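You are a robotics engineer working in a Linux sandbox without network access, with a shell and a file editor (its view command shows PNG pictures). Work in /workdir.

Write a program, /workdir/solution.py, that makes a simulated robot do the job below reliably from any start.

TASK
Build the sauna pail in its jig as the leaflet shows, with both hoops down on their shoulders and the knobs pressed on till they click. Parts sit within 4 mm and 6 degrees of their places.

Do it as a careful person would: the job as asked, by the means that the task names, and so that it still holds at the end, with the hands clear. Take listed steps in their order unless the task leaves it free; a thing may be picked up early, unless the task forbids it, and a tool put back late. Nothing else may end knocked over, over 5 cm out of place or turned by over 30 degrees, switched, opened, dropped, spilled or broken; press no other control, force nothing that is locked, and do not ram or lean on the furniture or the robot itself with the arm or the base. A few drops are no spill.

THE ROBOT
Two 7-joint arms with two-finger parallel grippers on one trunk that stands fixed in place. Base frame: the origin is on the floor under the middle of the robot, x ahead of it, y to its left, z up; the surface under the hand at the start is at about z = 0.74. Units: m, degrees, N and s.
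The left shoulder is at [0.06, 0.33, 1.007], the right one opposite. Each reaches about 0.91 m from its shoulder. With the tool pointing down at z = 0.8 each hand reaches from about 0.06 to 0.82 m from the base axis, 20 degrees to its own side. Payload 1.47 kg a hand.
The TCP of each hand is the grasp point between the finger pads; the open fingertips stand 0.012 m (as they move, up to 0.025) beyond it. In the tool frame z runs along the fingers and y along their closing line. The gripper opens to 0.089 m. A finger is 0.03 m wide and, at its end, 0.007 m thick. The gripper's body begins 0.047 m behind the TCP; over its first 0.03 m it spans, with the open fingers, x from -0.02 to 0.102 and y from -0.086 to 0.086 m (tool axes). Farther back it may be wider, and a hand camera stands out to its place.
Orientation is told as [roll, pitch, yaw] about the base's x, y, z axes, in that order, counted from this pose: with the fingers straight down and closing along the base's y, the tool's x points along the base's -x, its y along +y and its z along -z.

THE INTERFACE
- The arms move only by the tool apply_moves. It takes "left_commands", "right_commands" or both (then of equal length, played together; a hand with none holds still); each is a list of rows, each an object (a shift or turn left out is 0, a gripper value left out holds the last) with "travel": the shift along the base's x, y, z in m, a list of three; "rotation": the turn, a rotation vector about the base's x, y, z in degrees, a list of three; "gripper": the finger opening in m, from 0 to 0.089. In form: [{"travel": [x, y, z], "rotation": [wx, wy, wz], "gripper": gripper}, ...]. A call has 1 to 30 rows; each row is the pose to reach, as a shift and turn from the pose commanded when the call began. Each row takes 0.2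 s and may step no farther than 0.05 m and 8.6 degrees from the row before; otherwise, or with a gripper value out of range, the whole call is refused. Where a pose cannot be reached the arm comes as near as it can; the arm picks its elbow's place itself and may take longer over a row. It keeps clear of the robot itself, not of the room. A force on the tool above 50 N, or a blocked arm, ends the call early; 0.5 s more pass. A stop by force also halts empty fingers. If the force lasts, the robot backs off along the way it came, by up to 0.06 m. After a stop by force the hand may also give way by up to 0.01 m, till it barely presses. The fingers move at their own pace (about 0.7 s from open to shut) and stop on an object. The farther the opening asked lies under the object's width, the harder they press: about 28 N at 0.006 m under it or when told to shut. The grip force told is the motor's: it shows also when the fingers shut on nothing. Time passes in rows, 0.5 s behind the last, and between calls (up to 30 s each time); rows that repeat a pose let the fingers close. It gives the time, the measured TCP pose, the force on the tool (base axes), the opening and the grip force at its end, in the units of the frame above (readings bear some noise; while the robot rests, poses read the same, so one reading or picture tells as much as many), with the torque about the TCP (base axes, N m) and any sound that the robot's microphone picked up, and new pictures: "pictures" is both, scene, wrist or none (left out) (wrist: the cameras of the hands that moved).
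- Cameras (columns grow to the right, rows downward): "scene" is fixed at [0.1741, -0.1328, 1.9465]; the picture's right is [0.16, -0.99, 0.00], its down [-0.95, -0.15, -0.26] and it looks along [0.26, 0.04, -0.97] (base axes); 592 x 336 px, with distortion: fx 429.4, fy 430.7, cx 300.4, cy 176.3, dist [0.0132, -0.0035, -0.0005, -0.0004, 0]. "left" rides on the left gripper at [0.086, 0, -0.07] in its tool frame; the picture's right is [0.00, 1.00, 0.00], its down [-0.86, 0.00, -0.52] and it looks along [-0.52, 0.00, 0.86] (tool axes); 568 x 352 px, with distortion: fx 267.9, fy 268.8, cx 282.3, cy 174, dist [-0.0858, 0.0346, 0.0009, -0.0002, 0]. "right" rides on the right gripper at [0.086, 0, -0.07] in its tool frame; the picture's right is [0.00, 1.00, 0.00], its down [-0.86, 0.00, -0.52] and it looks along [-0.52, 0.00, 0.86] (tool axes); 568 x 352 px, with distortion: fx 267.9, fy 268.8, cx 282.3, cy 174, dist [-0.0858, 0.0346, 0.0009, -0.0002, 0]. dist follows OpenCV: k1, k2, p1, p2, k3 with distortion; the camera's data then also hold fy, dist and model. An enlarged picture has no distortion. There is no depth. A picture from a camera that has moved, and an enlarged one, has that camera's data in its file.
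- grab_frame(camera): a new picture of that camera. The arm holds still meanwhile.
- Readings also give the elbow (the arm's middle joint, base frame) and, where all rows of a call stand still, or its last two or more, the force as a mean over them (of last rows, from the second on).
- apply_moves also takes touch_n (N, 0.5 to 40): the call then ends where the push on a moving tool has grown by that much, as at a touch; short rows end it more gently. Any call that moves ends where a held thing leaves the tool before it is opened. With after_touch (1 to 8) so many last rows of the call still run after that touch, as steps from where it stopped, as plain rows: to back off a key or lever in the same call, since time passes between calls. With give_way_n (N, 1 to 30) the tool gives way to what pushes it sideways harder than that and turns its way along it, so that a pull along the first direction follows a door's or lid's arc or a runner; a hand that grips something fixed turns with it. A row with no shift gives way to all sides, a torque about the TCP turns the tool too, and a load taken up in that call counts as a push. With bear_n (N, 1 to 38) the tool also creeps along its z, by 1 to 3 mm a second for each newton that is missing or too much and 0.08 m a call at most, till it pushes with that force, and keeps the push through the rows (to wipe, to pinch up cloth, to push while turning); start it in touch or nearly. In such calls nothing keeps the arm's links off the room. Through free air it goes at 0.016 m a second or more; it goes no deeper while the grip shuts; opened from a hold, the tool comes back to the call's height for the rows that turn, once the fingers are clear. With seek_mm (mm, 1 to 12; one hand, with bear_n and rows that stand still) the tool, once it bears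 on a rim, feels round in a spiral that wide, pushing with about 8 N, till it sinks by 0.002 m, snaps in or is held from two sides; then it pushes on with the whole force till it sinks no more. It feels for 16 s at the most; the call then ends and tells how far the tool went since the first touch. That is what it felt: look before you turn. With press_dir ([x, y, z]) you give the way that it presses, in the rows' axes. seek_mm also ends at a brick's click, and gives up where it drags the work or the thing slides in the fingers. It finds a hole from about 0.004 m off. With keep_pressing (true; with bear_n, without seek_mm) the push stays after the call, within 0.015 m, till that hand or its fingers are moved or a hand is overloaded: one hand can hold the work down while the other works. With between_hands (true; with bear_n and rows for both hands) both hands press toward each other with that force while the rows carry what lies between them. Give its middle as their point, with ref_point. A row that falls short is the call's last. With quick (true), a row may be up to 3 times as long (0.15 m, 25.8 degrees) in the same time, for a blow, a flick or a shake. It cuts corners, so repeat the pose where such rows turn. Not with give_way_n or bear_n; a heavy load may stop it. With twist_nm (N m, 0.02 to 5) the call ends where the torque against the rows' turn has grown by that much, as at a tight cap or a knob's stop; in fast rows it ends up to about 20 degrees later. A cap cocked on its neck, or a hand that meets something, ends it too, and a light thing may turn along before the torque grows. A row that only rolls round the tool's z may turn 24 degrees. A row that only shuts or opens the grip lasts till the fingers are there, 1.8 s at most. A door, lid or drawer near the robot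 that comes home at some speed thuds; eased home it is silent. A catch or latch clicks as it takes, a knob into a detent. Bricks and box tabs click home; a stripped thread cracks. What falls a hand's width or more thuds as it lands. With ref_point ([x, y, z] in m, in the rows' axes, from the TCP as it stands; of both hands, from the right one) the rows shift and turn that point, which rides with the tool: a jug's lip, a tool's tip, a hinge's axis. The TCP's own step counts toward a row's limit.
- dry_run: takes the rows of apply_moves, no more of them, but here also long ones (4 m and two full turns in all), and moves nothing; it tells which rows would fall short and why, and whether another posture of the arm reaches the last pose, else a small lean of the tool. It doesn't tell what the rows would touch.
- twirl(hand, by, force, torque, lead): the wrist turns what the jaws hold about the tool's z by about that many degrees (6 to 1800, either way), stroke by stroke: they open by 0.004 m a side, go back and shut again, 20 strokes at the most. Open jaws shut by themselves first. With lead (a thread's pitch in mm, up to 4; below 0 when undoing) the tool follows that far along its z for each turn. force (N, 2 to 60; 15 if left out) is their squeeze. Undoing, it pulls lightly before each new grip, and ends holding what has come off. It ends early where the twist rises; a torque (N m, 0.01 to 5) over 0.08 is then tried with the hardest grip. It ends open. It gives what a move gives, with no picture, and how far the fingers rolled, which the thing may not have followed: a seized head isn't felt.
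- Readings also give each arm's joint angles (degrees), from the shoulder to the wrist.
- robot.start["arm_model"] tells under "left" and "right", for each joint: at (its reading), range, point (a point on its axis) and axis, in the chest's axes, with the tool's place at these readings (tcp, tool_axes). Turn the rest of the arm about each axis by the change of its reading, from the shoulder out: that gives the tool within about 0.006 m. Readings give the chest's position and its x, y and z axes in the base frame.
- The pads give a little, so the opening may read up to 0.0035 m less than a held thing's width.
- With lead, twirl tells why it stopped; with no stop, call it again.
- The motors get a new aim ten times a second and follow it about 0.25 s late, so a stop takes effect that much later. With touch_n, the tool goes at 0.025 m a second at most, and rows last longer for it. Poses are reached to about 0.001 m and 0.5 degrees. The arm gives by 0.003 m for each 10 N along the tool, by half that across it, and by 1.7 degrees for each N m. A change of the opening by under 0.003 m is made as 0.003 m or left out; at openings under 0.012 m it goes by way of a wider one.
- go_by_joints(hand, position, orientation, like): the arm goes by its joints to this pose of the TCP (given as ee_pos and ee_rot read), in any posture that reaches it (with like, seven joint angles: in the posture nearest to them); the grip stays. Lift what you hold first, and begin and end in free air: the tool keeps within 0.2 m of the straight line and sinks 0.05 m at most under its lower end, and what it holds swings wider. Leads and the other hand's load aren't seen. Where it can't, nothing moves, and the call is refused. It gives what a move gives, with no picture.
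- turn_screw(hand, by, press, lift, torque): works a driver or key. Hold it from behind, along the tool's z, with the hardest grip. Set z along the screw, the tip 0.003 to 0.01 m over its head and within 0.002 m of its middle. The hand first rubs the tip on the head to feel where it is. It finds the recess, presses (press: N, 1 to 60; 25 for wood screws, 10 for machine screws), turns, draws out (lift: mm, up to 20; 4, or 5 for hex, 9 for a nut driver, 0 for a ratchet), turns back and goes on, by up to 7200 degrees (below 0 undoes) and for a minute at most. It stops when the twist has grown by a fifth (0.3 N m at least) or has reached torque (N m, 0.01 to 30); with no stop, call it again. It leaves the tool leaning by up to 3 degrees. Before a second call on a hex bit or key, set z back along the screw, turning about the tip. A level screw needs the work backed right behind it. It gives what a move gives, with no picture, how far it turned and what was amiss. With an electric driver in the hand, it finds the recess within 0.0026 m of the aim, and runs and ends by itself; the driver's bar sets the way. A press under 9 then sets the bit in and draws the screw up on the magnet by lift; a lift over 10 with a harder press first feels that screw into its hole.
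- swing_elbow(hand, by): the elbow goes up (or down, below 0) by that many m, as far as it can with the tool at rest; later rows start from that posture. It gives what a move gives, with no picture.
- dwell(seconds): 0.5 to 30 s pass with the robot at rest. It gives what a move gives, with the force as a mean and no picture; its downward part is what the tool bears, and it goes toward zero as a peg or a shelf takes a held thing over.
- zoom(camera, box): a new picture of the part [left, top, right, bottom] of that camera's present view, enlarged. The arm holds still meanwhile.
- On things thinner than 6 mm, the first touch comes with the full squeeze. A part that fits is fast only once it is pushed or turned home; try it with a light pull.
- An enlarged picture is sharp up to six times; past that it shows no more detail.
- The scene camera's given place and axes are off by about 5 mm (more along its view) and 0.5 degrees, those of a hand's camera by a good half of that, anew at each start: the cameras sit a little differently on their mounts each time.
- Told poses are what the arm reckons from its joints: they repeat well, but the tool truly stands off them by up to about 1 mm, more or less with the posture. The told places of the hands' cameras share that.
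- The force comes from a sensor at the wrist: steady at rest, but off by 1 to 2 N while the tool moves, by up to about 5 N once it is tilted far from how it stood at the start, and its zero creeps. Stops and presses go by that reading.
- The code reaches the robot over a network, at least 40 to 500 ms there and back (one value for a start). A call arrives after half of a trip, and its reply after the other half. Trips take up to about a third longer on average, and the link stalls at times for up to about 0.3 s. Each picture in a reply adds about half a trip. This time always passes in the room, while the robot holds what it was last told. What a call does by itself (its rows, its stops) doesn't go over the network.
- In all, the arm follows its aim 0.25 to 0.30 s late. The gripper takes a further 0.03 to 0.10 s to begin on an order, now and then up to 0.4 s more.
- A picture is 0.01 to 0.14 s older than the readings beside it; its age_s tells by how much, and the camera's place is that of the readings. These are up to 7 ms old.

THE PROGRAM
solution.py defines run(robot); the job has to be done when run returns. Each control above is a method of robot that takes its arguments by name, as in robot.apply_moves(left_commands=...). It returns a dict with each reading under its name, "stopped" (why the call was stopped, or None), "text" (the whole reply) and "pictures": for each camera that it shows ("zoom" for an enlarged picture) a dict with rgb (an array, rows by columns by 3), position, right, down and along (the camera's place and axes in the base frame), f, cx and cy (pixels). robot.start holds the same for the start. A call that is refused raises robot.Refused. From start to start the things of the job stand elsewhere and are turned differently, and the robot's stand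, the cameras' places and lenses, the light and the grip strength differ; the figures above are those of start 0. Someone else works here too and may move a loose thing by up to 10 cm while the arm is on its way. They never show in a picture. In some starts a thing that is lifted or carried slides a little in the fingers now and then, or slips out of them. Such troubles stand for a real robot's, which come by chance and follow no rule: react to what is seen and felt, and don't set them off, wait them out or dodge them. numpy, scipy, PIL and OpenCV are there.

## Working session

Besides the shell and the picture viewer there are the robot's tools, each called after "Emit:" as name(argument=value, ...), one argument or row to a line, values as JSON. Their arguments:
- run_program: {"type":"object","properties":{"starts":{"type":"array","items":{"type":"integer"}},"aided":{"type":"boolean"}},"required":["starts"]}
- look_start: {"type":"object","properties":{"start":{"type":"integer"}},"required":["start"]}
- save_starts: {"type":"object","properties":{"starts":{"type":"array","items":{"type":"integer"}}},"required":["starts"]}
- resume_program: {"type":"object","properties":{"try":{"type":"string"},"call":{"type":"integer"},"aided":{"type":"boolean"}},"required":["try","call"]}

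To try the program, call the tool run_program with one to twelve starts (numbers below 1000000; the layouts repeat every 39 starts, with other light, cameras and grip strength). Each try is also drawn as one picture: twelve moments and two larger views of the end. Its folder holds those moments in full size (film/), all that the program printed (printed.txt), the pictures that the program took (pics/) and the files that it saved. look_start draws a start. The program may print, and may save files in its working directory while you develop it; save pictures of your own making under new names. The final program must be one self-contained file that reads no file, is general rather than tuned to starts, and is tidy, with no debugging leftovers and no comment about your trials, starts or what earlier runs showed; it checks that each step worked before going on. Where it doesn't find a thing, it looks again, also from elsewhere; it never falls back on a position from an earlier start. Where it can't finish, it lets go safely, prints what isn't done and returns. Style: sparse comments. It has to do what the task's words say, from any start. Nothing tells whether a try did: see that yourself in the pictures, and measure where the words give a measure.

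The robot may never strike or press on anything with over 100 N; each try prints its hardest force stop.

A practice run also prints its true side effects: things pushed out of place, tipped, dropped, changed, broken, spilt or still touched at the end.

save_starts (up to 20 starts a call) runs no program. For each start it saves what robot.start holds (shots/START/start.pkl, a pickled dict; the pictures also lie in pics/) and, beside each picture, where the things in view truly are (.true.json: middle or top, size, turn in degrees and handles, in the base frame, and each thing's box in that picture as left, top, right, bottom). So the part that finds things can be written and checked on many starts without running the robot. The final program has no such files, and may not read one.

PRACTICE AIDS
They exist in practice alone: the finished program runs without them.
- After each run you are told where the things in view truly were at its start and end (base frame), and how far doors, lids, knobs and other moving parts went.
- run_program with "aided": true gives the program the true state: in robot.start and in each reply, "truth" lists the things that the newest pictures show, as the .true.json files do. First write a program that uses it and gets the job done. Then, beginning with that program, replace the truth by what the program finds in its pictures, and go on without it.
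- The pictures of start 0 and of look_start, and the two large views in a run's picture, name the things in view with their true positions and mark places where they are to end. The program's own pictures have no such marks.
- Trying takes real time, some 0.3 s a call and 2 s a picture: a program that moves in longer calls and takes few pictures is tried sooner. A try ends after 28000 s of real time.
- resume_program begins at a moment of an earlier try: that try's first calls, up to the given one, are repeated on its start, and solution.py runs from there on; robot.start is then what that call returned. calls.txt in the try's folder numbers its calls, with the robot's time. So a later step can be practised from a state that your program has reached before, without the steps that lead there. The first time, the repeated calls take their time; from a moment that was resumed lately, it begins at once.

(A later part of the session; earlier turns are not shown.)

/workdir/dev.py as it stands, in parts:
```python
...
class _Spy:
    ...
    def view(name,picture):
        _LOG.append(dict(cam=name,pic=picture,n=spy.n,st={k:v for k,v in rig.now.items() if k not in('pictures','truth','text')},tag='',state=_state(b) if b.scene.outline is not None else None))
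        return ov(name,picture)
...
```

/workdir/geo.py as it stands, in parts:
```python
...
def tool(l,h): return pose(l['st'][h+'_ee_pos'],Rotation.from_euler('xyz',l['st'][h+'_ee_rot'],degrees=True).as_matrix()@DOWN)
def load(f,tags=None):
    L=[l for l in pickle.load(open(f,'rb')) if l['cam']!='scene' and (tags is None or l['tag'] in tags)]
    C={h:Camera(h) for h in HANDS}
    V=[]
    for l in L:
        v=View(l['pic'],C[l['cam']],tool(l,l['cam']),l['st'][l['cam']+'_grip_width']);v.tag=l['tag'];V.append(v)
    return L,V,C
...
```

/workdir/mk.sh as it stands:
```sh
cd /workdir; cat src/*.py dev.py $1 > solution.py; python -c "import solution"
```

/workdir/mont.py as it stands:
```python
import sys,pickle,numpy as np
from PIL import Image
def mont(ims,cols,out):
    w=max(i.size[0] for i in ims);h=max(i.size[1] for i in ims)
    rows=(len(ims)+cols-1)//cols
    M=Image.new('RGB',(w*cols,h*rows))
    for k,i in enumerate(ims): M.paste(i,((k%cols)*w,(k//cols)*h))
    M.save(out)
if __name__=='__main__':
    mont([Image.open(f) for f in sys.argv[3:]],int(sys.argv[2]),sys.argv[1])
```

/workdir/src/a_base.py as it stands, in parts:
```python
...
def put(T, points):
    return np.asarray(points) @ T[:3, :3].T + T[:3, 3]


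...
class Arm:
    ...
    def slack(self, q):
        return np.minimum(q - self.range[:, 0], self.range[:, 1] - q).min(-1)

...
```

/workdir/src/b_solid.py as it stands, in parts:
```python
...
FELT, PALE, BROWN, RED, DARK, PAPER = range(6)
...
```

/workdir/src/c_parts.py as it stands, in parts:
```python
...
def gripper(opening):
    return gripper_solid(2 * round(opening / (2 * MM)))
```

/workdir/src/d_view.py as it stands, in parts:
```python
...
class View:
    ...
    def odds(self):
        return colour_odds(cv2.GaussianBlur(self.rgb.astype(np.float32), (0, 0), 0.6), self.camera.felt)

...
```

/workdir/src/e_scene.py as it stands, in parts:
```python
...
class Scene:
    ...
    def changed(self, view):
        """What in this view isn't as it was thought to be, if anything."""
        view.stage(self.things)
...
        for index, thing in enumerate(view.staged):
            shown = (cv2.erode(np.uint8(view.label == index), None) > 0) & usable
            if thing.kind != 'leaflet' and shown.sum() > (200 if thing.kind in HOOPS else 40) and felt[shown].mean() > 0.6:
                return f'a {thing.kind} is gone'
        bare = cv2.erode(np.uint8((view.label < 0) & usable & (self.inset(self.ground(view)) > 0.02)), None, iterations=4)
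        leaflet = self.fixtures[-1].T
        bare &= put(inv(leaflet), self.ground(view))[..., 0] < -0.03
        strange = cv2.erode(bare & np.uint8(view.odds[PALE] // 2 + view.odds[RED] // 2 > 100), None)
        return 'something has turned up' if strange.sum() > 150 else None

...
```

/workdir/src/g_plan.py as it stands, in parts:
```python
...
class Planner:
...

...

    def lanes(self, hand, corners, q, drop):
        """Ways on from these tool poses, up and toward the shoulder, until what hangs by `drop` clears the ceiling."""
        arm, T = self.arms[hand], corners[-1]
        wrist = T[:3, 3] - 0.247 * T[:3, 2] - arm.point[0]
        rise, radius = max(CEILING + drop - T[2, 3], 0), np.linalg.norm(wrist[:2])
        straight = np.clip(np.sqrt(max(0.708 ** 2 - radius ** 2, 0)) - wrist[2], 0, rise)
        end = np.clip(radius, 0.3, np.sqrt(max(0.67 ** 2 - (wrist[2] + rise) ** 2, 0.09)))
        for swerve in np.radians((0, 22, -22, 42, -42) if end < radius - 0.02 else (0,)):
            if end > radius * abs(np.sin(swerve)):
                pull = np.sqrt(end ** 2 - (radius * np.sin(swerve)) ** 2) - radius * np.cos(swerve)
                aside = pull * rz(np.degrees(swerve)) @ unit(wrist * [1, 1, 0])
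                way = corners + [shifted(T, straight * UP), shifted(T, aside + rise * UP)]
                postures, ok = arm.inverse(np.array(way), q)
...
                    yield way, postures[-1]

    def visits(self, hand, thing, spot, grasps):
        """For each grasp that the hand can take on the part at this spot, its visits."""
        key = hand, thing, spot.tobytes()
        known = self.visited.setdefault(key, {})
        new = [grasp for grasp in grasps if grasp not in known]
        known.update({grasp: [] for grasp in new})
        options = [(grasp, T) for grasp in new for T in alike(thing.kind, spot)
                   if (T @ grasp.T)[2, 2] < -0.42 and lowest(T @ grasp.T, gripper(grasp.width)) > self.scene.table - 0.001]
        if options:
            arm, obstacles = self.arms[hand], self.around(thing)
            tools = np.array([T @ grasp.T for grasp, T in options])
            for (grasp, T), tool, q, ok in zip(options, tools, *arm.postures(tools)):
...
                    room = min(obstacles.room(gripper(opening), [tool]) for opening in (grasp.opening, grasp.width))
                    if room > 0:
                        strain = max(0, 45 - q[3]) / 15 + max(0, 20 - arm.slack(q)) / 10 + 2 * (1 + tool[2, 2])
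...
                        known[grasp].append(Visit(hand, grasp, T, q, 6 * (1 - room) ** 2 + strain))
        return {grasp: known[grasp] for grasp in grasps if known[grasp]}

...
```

View /workdir/v/a.png

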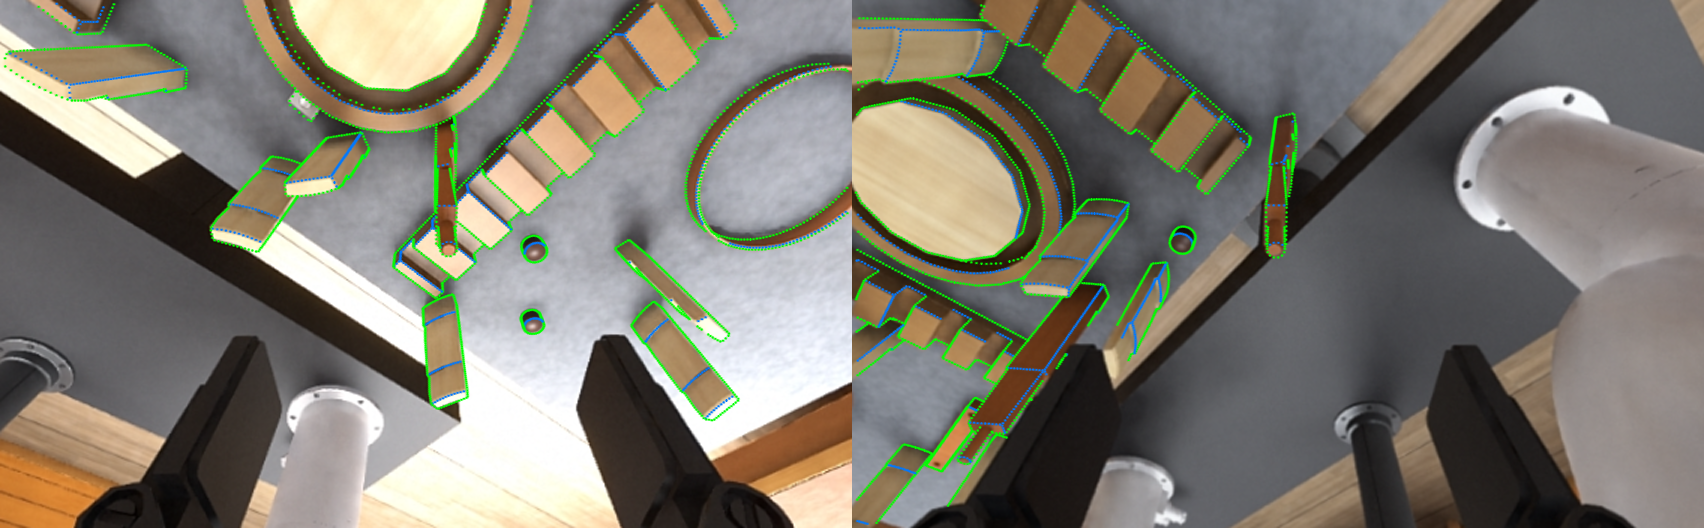

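```bash
cd /workdir; python - <<'E'
s=open('src/e_scene.py').read()
s=s.replace("felt, usable = view.odds[FELT] > 128, ~view.blind","felt, usable = view.odds[FELT] > 128, ~view.blind & (view.rgb[..., 2] < 235)")
open('src/e_scene.py','w').write(s)
s=open('src/g_plan.py').read()
s=s.replace('''    def lanes(self, hand''','''    def apart(self, hand, T):
        """By how much the gripper keeps clear of both arms' columns."""
        corners = put(T, gripper(0.05).corners)
        return min(np.linalg.norm((corners - arm.point[0])[:, :2], axis=1).min() - (0.125 if name == hand else 0.19)
                   for name, arm in self.arms.items())

    def lanes(self, hand''')
s=s.replace("if ok.all() and arm.slack(postures).min() > 7:","if ok.all() and arm.slack(postures).min() > 7 and min(self.apart(hand, T) for T in way) > -0.005:")
s=s.replace("if ok and arm.slack(q) > 9 and abs(q[5]) > 12:","if ok and arm.slack(q) > 9 and abs(q[5]) > 12 and self.apart(hand, tool) > 0:")
s=s.replace("+ 2 * (1 + tool[2, 2])\n","+ 2 * (1 + tool[2, 2])\n                        strain += max(0, 1 - self.apart(hand, tool) / 0.05)\n")
open('src/g_plan.py','w').write(s)
E
sh mk.sh
```

```text
(no output)
```

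Emit:
run_program(
  starts=[3],
)

```text
start 3: the program ran to its end; ended at 828 s after 523 calls; force stops 0; side effects: none; picture: runs/012_start3/film.png
truly, at the start (base frame, m): tall brown stave middle [0.236, -0.203, 0.839], turned -139.0 degrees; short pale stave middle [0.617, -0.198, 0.802], turned 170.0 degrees; short pale stave middle [0.451, -0.102, 0.802], turned -177.0 degrees; short pale stave middle [0.603, -0.08, 0.802], turned 132.0 degrees; short pale stave middle [0.313, -0.042, 0.802], turned -53.0 degrees; short pale stave middle [0.556, 0.059, 0.802], turned 20.0 degrees; short pale stave middle [0.568, -0.003, 0.802], turned -134.0 degrees; tall brown stave middle [0.282, 0.053, 0.839], turned 126.0 degrees; short pale stave middle [0.424, 0.245, 0.802], turned 118.0 degrees; short pale stave middle [0.232, 0.236, 0.802], turned -169.0 degrees; short pale stave middle [0.236, -0.009, 0.802], turned -145.0 degrees; short pale stave middle [0.519, 0.116, 0.802], turned 102.0 degrees; short pale stave middle [0.328, 0.476, 0.802], turned -83.0 degrees; short pale stave middle [0.242, 0.364, 0.802], turned 102.0 degrees; wide copper hoop middle [0.507, 0.438, 0.748], turned 51.0 degrees; narrow copper hoop middle [0.418, -0.346, 0.748], turned 52.0 degrees
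truly, at the end (base frame, m): tall brown stave middle [0.43, -0.055, 0.849], turned -89.0 degrees; short pale stave middle [0.503, 0.038, 0.813], turned 13.0 degrees; short pale stave middle [0.398, 0.089, 0.813], turned 116.0 degrees; short pale stave middle [0.489, -0.027, 0.813], turned -38.0 degrees; short pale stave middle [0.398, -0.048, 0.813], turned -115.0 degrees; short pale stave middle [0.371, 0.066, 0.813], turned 142.0 degrees; short pale stave middle [0.463, -0.048, 0.812], turned -64.0 degrees; tall brown stave middle [0.431, 0.096, 0.849], turned 90.0 degrees; short pale stave middle [0.504, 0.003, 0.813], turned -12.0 degrees; short pale stave middle [0.357, 0.035, 0.813], turned 168.0 degrees; short pale stave middle [0.463, 0.088, 0.813], turned 65.0 degrees; short pale stave middle [0.489, 0.068, 0.813], turned 39.0 degrees; short pale stave middle [0.372, -0.028, 0.813], turned -141.0 degrees; short pale stave middle [0.242, 0.364, 0.802], turned 102.0 degrees; wide copper hoop middle [0.507, 0.438, 0.748], turned 51.0 degrees; narrow copper hoop middle [0.418, -0.346, 0.748], turned 52.0 degrees
 as much as was asked; the commanded pose now lies on the row's line, as far along as the tool got [-0.3  0.8  0.6] [0.4 0.6 0.2]
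  placed 0.36 [-0.5 -0.1 -0. ] [-0.4  0.2  0.3]
@421  slot 2 stops 0 left [0.556 0.058 0.802] 0 2 0.0 0.0
pick short left 0.76 [-0.001   0.0006  0.0003] (0.0011656411485571681, 0.7403239000490447)
  grip 0.0111 [0.25 0.57 0.04] (0.0008096698420125881, 0.3082481401964125)
  held 0.56 [-0.3  0.4 -0.1] [-0.2  0.2  0.2] target 0.42 [-0.21  0.52 -0.  ]
  down None [ 0.7  0.7 -0.2]
  seat stopped in row 21 (left hand): the force on the tool changed by as much as was asked; the commanded pose now lies on the row's line, as far along as the tool got [-0.9  0.5  0.2] [0.4 0.7 0.5]
  placed 0.57 [-0.6 -0.2 -0. ] [-0.6  0.2  0.4]
@454  slot 5 stops 0 left [0.327 0.476 0.802] 0 2 0.0 0.0
pick short left 0.55 [0.0009 0.0002 0.0003] (0.0010592857808379176, 0.9529614170736951)
  grip 0.0111 [ 0.57  0.47 -0.15] (0.0010054424123036732, 0.24450113832719012)
  held 0.58 [0.6 0.  0. ] [-0.   0.6  0.2] target 0.54 [-0.32  0.83 -0.  ]
  down None [ 0.6  0.7 -0.4]
  seat stopped in row 22 (left hand): the force on the tool changed by as much as was asked; the commanded pose now lies on the row's line, as far along as the tool got [-1.  -0.2  0.2] [0.5 0.7 0.2]
  placed 0.48 [-0.9  0.2 -0.1] [-0.2  0.5  0.1]
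@487  slot 3 stops 0 left [0.231 0.236 0.802] 0 20 0.7 0.1
pick short left 0.61 [0.001  0.0003 0.    ] (0.0010590827211282034, 0.7473156720639175)
  grip 0.0111 [ 0.6   0.62 -0.03] (0.00024387424001523497, 0.2614440222603109)
  held 0.53 [-0.4  0.2  0.6] [-0.1 -0.3  0.4] target 0.43 [-0.96  1.16 -0.  ]
  down None [0.3 0.6 0.1]
  seat stopped in row 22 (left hand): the force on the tool changed by as much as was asked; the commanded pose now lies on the row's line, as far along as the tool got [-0.4  0.1 -0.6] [-0.1  0.7  0.6]
  placed 0.54 [-0.2  0.3 -0. ] [-0.5  0.2  0.2]
@520  slot 4 stops 0 left [0.241 0.364 0.802] 0 10 1.4 1.8
n.py", line 1714, in MAIN
    def MAIN(b): b.build()
                 ~~~~~~~^^
  File "solution.py", line 1656, in build
    self.fit_stave(kind, k)
    ~~~~~~~~~~~~~~^^^^^^^^^
  File "solution.py", line 1626, in fit_stave
    if not self.pick(thing, pick):
           ~~~~~~~~~^^^^^^^^^^^^^
  File "solution.py", line 1539, in pick
    views = [self.glance(hand)]
             ~~~~~~~~~~~^^^^^^
  File "solution.py", line 1523, in glance
    raise Mishap(change)
<run_path>.Mishap: a floor is gone

taken
clock 827.7 cpu 36
```

```bash
cd /workdir; sed -E 's/stopped in row ([0-9]+).*tool got/touch\1/; s/\(([0-9.]{6})[0-9]*, ([0-9.]{4})[0-9]*\)/(\1 \2)/' runs/012_start3/printed.txt | head -62; python - <<'E'
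exec(open('geo.py').read())
f=sorted(glob.glob('runs/012_start3/n*.jpg'))
mont([Image.open(f[i]).resize((568,352)) for i in (0,1,4,5,8,9,14,15,24)],3,'v/a.png')
E
```

```text
missing []
@85  slot 0 stops 0 left [0.282 0.052 0.839] 0 0 0.0 0.0
pick tall left 0.69 [-0.0004 -0.0004  0.    ] (0.0006 1.17)
  grip 0.0097 [-0.29 -0.46  0.45] (0.0007 0.10)
  held 0.61 [-0.6 -1.9  0.4] [ 0.6 -0.3  0.3] target 0.72 [-0.07  0.88 -0.  ]
  down None [-0.2 -0.6 -0.1]
  seat touch22 [-0.7 -0.3 -0.2] [-0.4 -0.3  0.7]
  placed 0.6 [0.1 0.2 0. ] [-0.2 -0.1  0. ]
@119  slot 7 stops 0 right [ 0.236 -0.203  0.84 ] 0 0 1.1 0.0
pick tall right 0.59 [ 0.0004  0.     -0.0001] (0.0004 0.08)
  grip 0.0097 [ 0.57 -0.06  0.03] (0.0010 0.51)
  held 0.54 [ 1.2 -1.9 -0.1] [0.7 0.6 0.5] target 0.64 [-0.13  0.62 -0.  ]
  down None [ 0.5 -0.2  0. ]
  seat None [-0.8 -0.6 -1. ] [ 0.1 -0.2  2.2]
  placed 0.57 [-0.1  0.3 -0. ] [-0.4 -0.2  0.3]
@153  slot 13 stops 0 right [ 0.235 -0.01   0.802] 0 5 0.0 0.0
pick short right 0.56 [ 0.001   0.0003 -0.    ] (0.0009 0.93)
  grip 0.0111 [ 0.39 -0.15  0.29] (0.0006 0.21)
  held 0.72 [-0.4  0.   0.2] [ 0.1 -1.   0.3] target 0.69 [ 0.27 -0.06 -0.  ]
  down None [ 1.  -0.1  0. ]
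  seat touch22 [ 0.3 -0.4  0.5] [1.1 0.1 0.6]
  placed 0.38 [-0.2  0.2 -0. ] [-0.1  0.2  0.1]
@186  slot 8 stops 0 right [ 0.568 -0.003  0.802] 0 20 0.1 0.7
pick short right 0.65 [ 0.0007 -0.0009  0.0002] (0.0011 0.42)
  grip 0.0111 [ 1.45 -0.24  0.27] (0.0003 0.29)
  held 0.64 [-0.4 -0.5  0.6] [ 0.3 -0.2  0.3] target 0.65 [-0.51  0.69 -0.  ]
  down None [ 1.2 -0.1 -0.1]
  seat touch22 [-0.1  0.7  0.1] [ 1.  -0.2  0.3]
  placed 0.44 [-0.1  0.6 -0. ] [-0.4  0.2 -0. ]
@219  slot 12 stops 0 left [0.519 0.115 0.802] 0 2 0.0 0.0
pick short left 0.77 [-0.0001  0.0004  0.    ] (0.0004 0.46)
  grip 0.0111 [0.1  0.14 0.18] (0.0009 0.17)
  held 0.5 [ 0.3 -0.8 -0.2] [ 0.5  0.3 -0.3] target 0.7 [ 0.11  0.37 -0.  ]
  down None [ 0.1  0.2 -0.5]
  seat touch22 [ 0.1 -0.2 -0.7] [0.1 0.  0.1]
  placed 0.37 [-0.1 -0.4 -0. ] [-0.2  0.   0.4]
@253  slot 9 stops 0 left [ 0.603 -0.081  0.802] 0 2 0.0 0.2
pick short left 0.73 [-0.0008 -0.      0.0001] (0.0007 0.63)
  grip 0.0111 [ 0.07  0.41 -0.04] (0.0007 0.30)
  held 0.53 [ 0.4  0.2 -0.1] [-0.2  0.6  0.1] target 0.69 [-0.68  0.5  -0.  ]
  down None [ 0.   0.5 -0.1]
  seat touch22 [0.3 0.1 0.3] [0.1 0.5 0. ]
  placed 0.35 [-0.3 -0.2  0. ] [0.3 0.3 0.4]
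@286  slot 11 stops 0 right [ 0.617 -0.199  0.802] 0 2 0.0 0.0
pick short right 0.75 [-0.0002 -0.0013  0.0001] (0.0011 1.14)
  grip 0.0111 [ 0.73  0.2  -0.14] (0.0005 0.45)
  held 0.71 [-1.   0.2 -0.5] [0.  0.  0.2] target 0.62 [ 0.14  0.31 -0.  ]
  down None [ 1.1  0.1 -0.2]
  seat touch22 [ 0.  -0.2  0.8] [0.8 0.3 0.2]
  placed 0.48 [-0.1  0.1  0. ] [-0.2  0.2  0.4]
@320  slot 10 stops 0 left [0.423 0.245 0.802] 0 2 0.0 0.2
pick short left 0.8 [-0.0005 -0.0006  0.0002] (0.0007 0.41)
  grip 0.0111 [ 0.36  0.77 -0.13] (0.0007 0.44)
  held 0.57 [-1.5  0.7 -0.5] [-0.4 -0.1 -0.1] target 0.68 [-0.39  0.89 -0.  ]
  down None [ 0.4  0.8 -0.3]
  seat touch22 [-0.2  0.4  0.2] [0.5 0.7 0.1]
  placed 0.42 [-0.5  0.3 -0. ] [ 0.4  0.  -0. ]
@354  slot 1 stops 0 left [ 0.451 -0.103  0.802] 0 5 0.0 1.0
pick short left 0.71 [ 0.0001 -0.0007  0.0002] (0.0005 2.14)
  grip 0.0111 [ 0.52  0.91 -0.04] (0.0002 0.39)
  held 0.71 [-0.7  0.  -0.4] [-0.1  0.4  0.1] target 0.42 [-0.17 -0.68 -0.  ]
  down touch10 [ 0.4  1.  -0.4]
```

View /workdir/v/a.png

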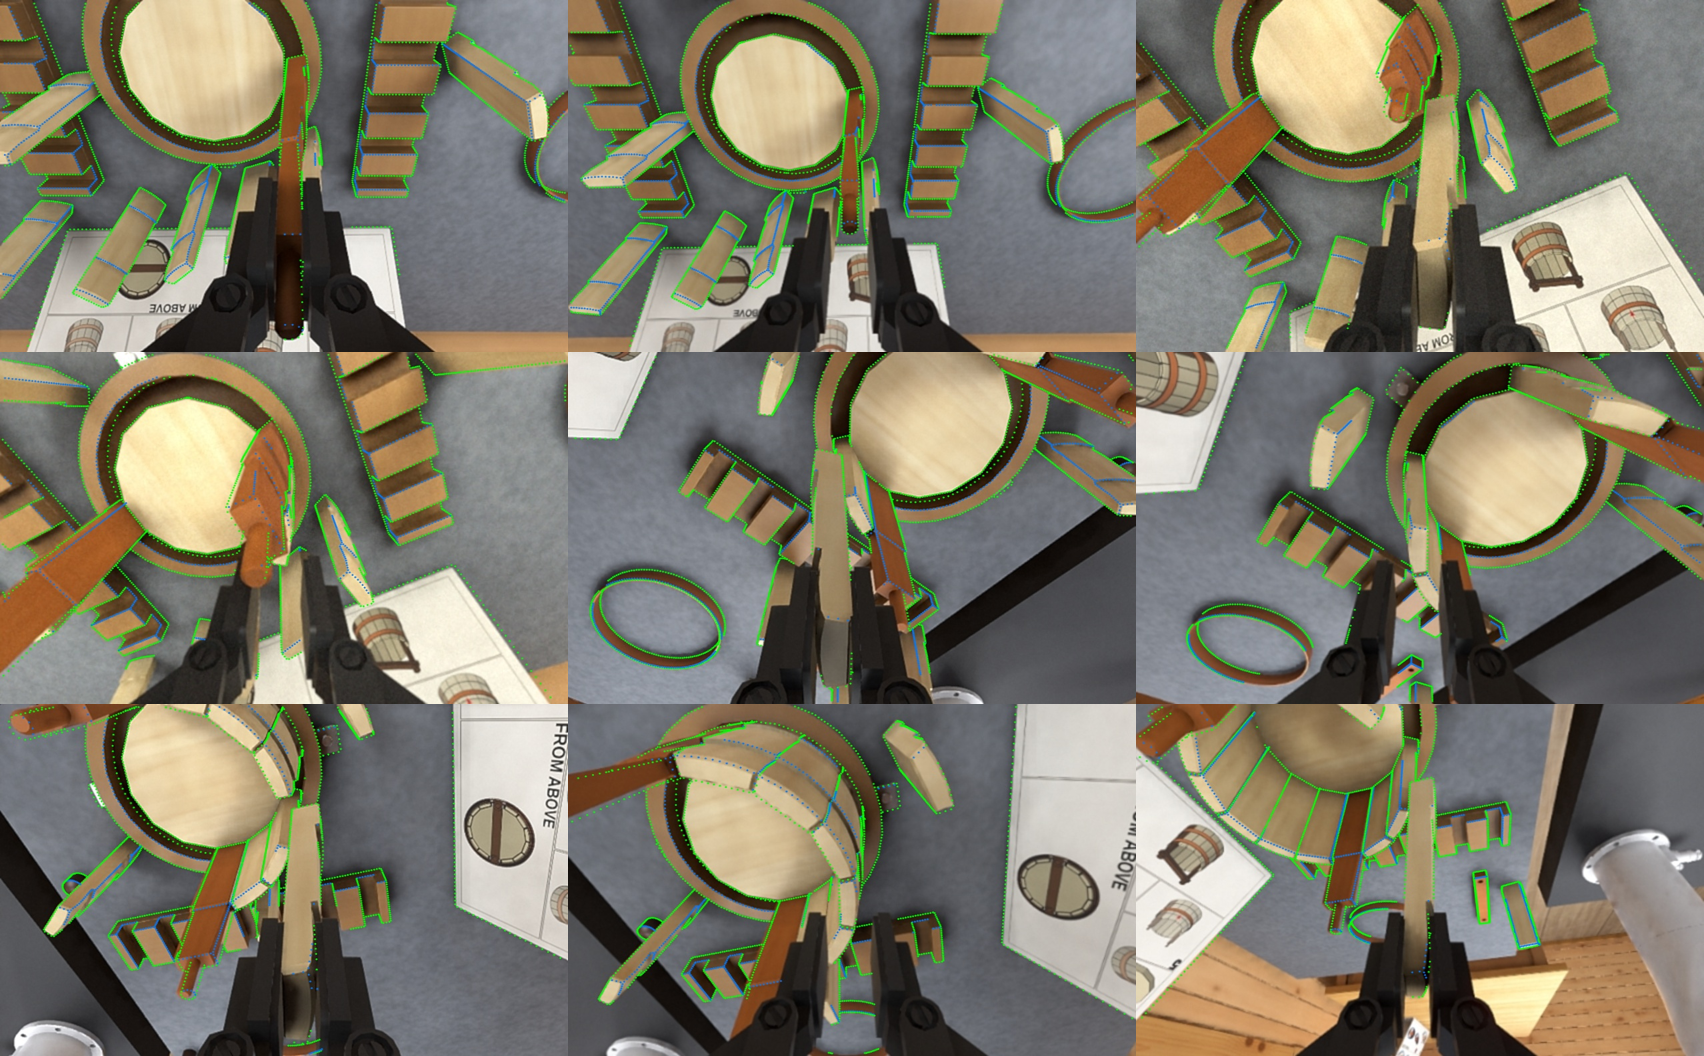

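```bash
cd /workdir; sed -E 's/stopped in row ([0-9]+).*tool got/touch\1/; s/\(([0-9.]{6})[0-9]*, ([0-9.]{4})[0-9]*\)/(\1 \2)/' runs/012_start3/printed.txt | sed -n 62,72p; python - <<'E'
exec(open('geo.py').read())
D=pickle.load(open('runs/012_start3/marks.pkl','rb'))
for n,k,a,t in D['texts']:
    if 372<n<385:
        d=dict(l.split(': ',1) for l in t.splitlines() if ': ' in l)
        print(n,k,len(a.get('left_commands',[])),a.get('touch_n'),d.get('left_ee_pos'),d.get('left_ee_rot'),d.get('left_ft_force'),d.get('left_joint angles'),[l[:40] for l in t.splitlines() if 'stopped' in l or 'sound' in l])
f=sorted(glob.glob('runs/012_start3/n*.jpg'))
mont([Image.open(f[i]) for i in (16,17)],2,'v/a.png')
E
```

```text
  down touch10 [ 0.4  1.  -0.4]
  seat touch22 [-0.3 -0.2  0.6] [0.4 0.8 0.3]
  placed 0.62 [-0.  -0.6  0. ] [-0.8  0.3  0.1]
@388  slot 6 stops 0 left [ 0.313 -0.042  0.803] 0 5 0.0 0.0
pick short left 0.59 [ 0.0007  0.001  -0.    ] (0.0013 0.72)
  grip 0.0111 [0.54 0.71 0.15] (0.0008 0.35)
  held 0.52 [-0.8 -0.2  0. ] [0.  0.3 0.2] target 0.59 [-0.42  0.16 -0.  ]
  down None [ 0.3  0.3 -0.2]
  seat touch22 [-0.3  0.8  0.6] [0.4 0.6 0.2]
  placed 0.36 [-0.5 -0.1 -0. ] [-0.4  0.2  0.3]
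@421  slot 2 stops 0 left [0.556 0.058 0.802] 0 2 0.0 0.0
373 dwell 0 None [0.395, 0.0875, 1.0122] [1.5, -5.0, 25.7] [0.6, 0.8, -0.3] [36.5, -12.9, 1.9, 123.4, -5.1, 68.8, -114.0] []
374 zoom 0 None None None None None []
375 apply_moves 1 None [0.3941, 0.0865, 1.0108] [1.9, -5.4, 25.7] [0.4, 0.8, -0.2] [36.6, -12.7, 2.3, 123.4, -5.5, 68.8, -113.4] []
376 apply_moves 1 None [0.3942, 0.0866, 1.0121] [1.1, -5.3, 25.8] [0.6, 1.0, -0.4] [36.5, -13.3, 2.1, 123.9, -5.1, 68.2, -113.8] []
377 apply_moves 1 None [0.3946, 0.0874, 1.0109] [1.4, -5.7, 25.8] [0.6, 0.8, -0.3] [36.5, -13.2, 2.2, 124.0, -5.6, 68.2, -113.5] []
378 apply_moves 22 4 [0.3951, 0.0868, 0.9714] [1.8, -5.4, 25.7] [0.4, 1.0, -0.4] [36.3, -11.2, 2.3, 128.4, -5.9, 62.2, -112.9] ['stopped in row 10 (left hand): the force']
379 apply_moves 30 None [0.3958, 0.0833, 0.9131] [1.2, -5.2, 25.8] [0.4, 0.8, -0.4] [36.1, -7.0, 2.5, 134.4, -6.3, 51.6, -111.7] []
380 apply_moves 7 None [0.3968, 0.0821, 0.9012] [1.5, -5.6, 25.7] [0.4, 0.8, -0.1] [36.1, -5.6, 2.8, 135.0, -7.2, 49.7, -110.8] []
381 apply_moves 1 None [0.3967, 0.0819, 0.9007] [1.8, -5.4, 25.7] [0.6, 0.7, -0.4] [36.1, -5.2, 2.8, 134.7, -7.0, 50.1, -110.9] []
382 apply_moves 1 None [0.3967, 0.0823, 0.901] [1.2, -5.2, 25.8] [0.5, 0.9, -0.3] [36.0, -5.7, 2.6, 135.2, -6.5, 49.5, -111.4] []
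383 apply_moves 22 4 [0.3964, 0.0818, 0.8769] [1.5, -5.6, 25.8] [0.4, 0.8, 0.3] [35.9, -3.1, 2.9, 136.8, -7.8, 45.6, -110.0] ['stopped in row 22 (left hand): the force']
384 apply_moves 1 None [0.3964, 0.0818, 0.8768] [1.6, -5.6, 25.8] [0.6, 0.8, 0.0] [35.9, -3.1, 2.9, 136.8, -7.8, 45.6, -110.0] []
```

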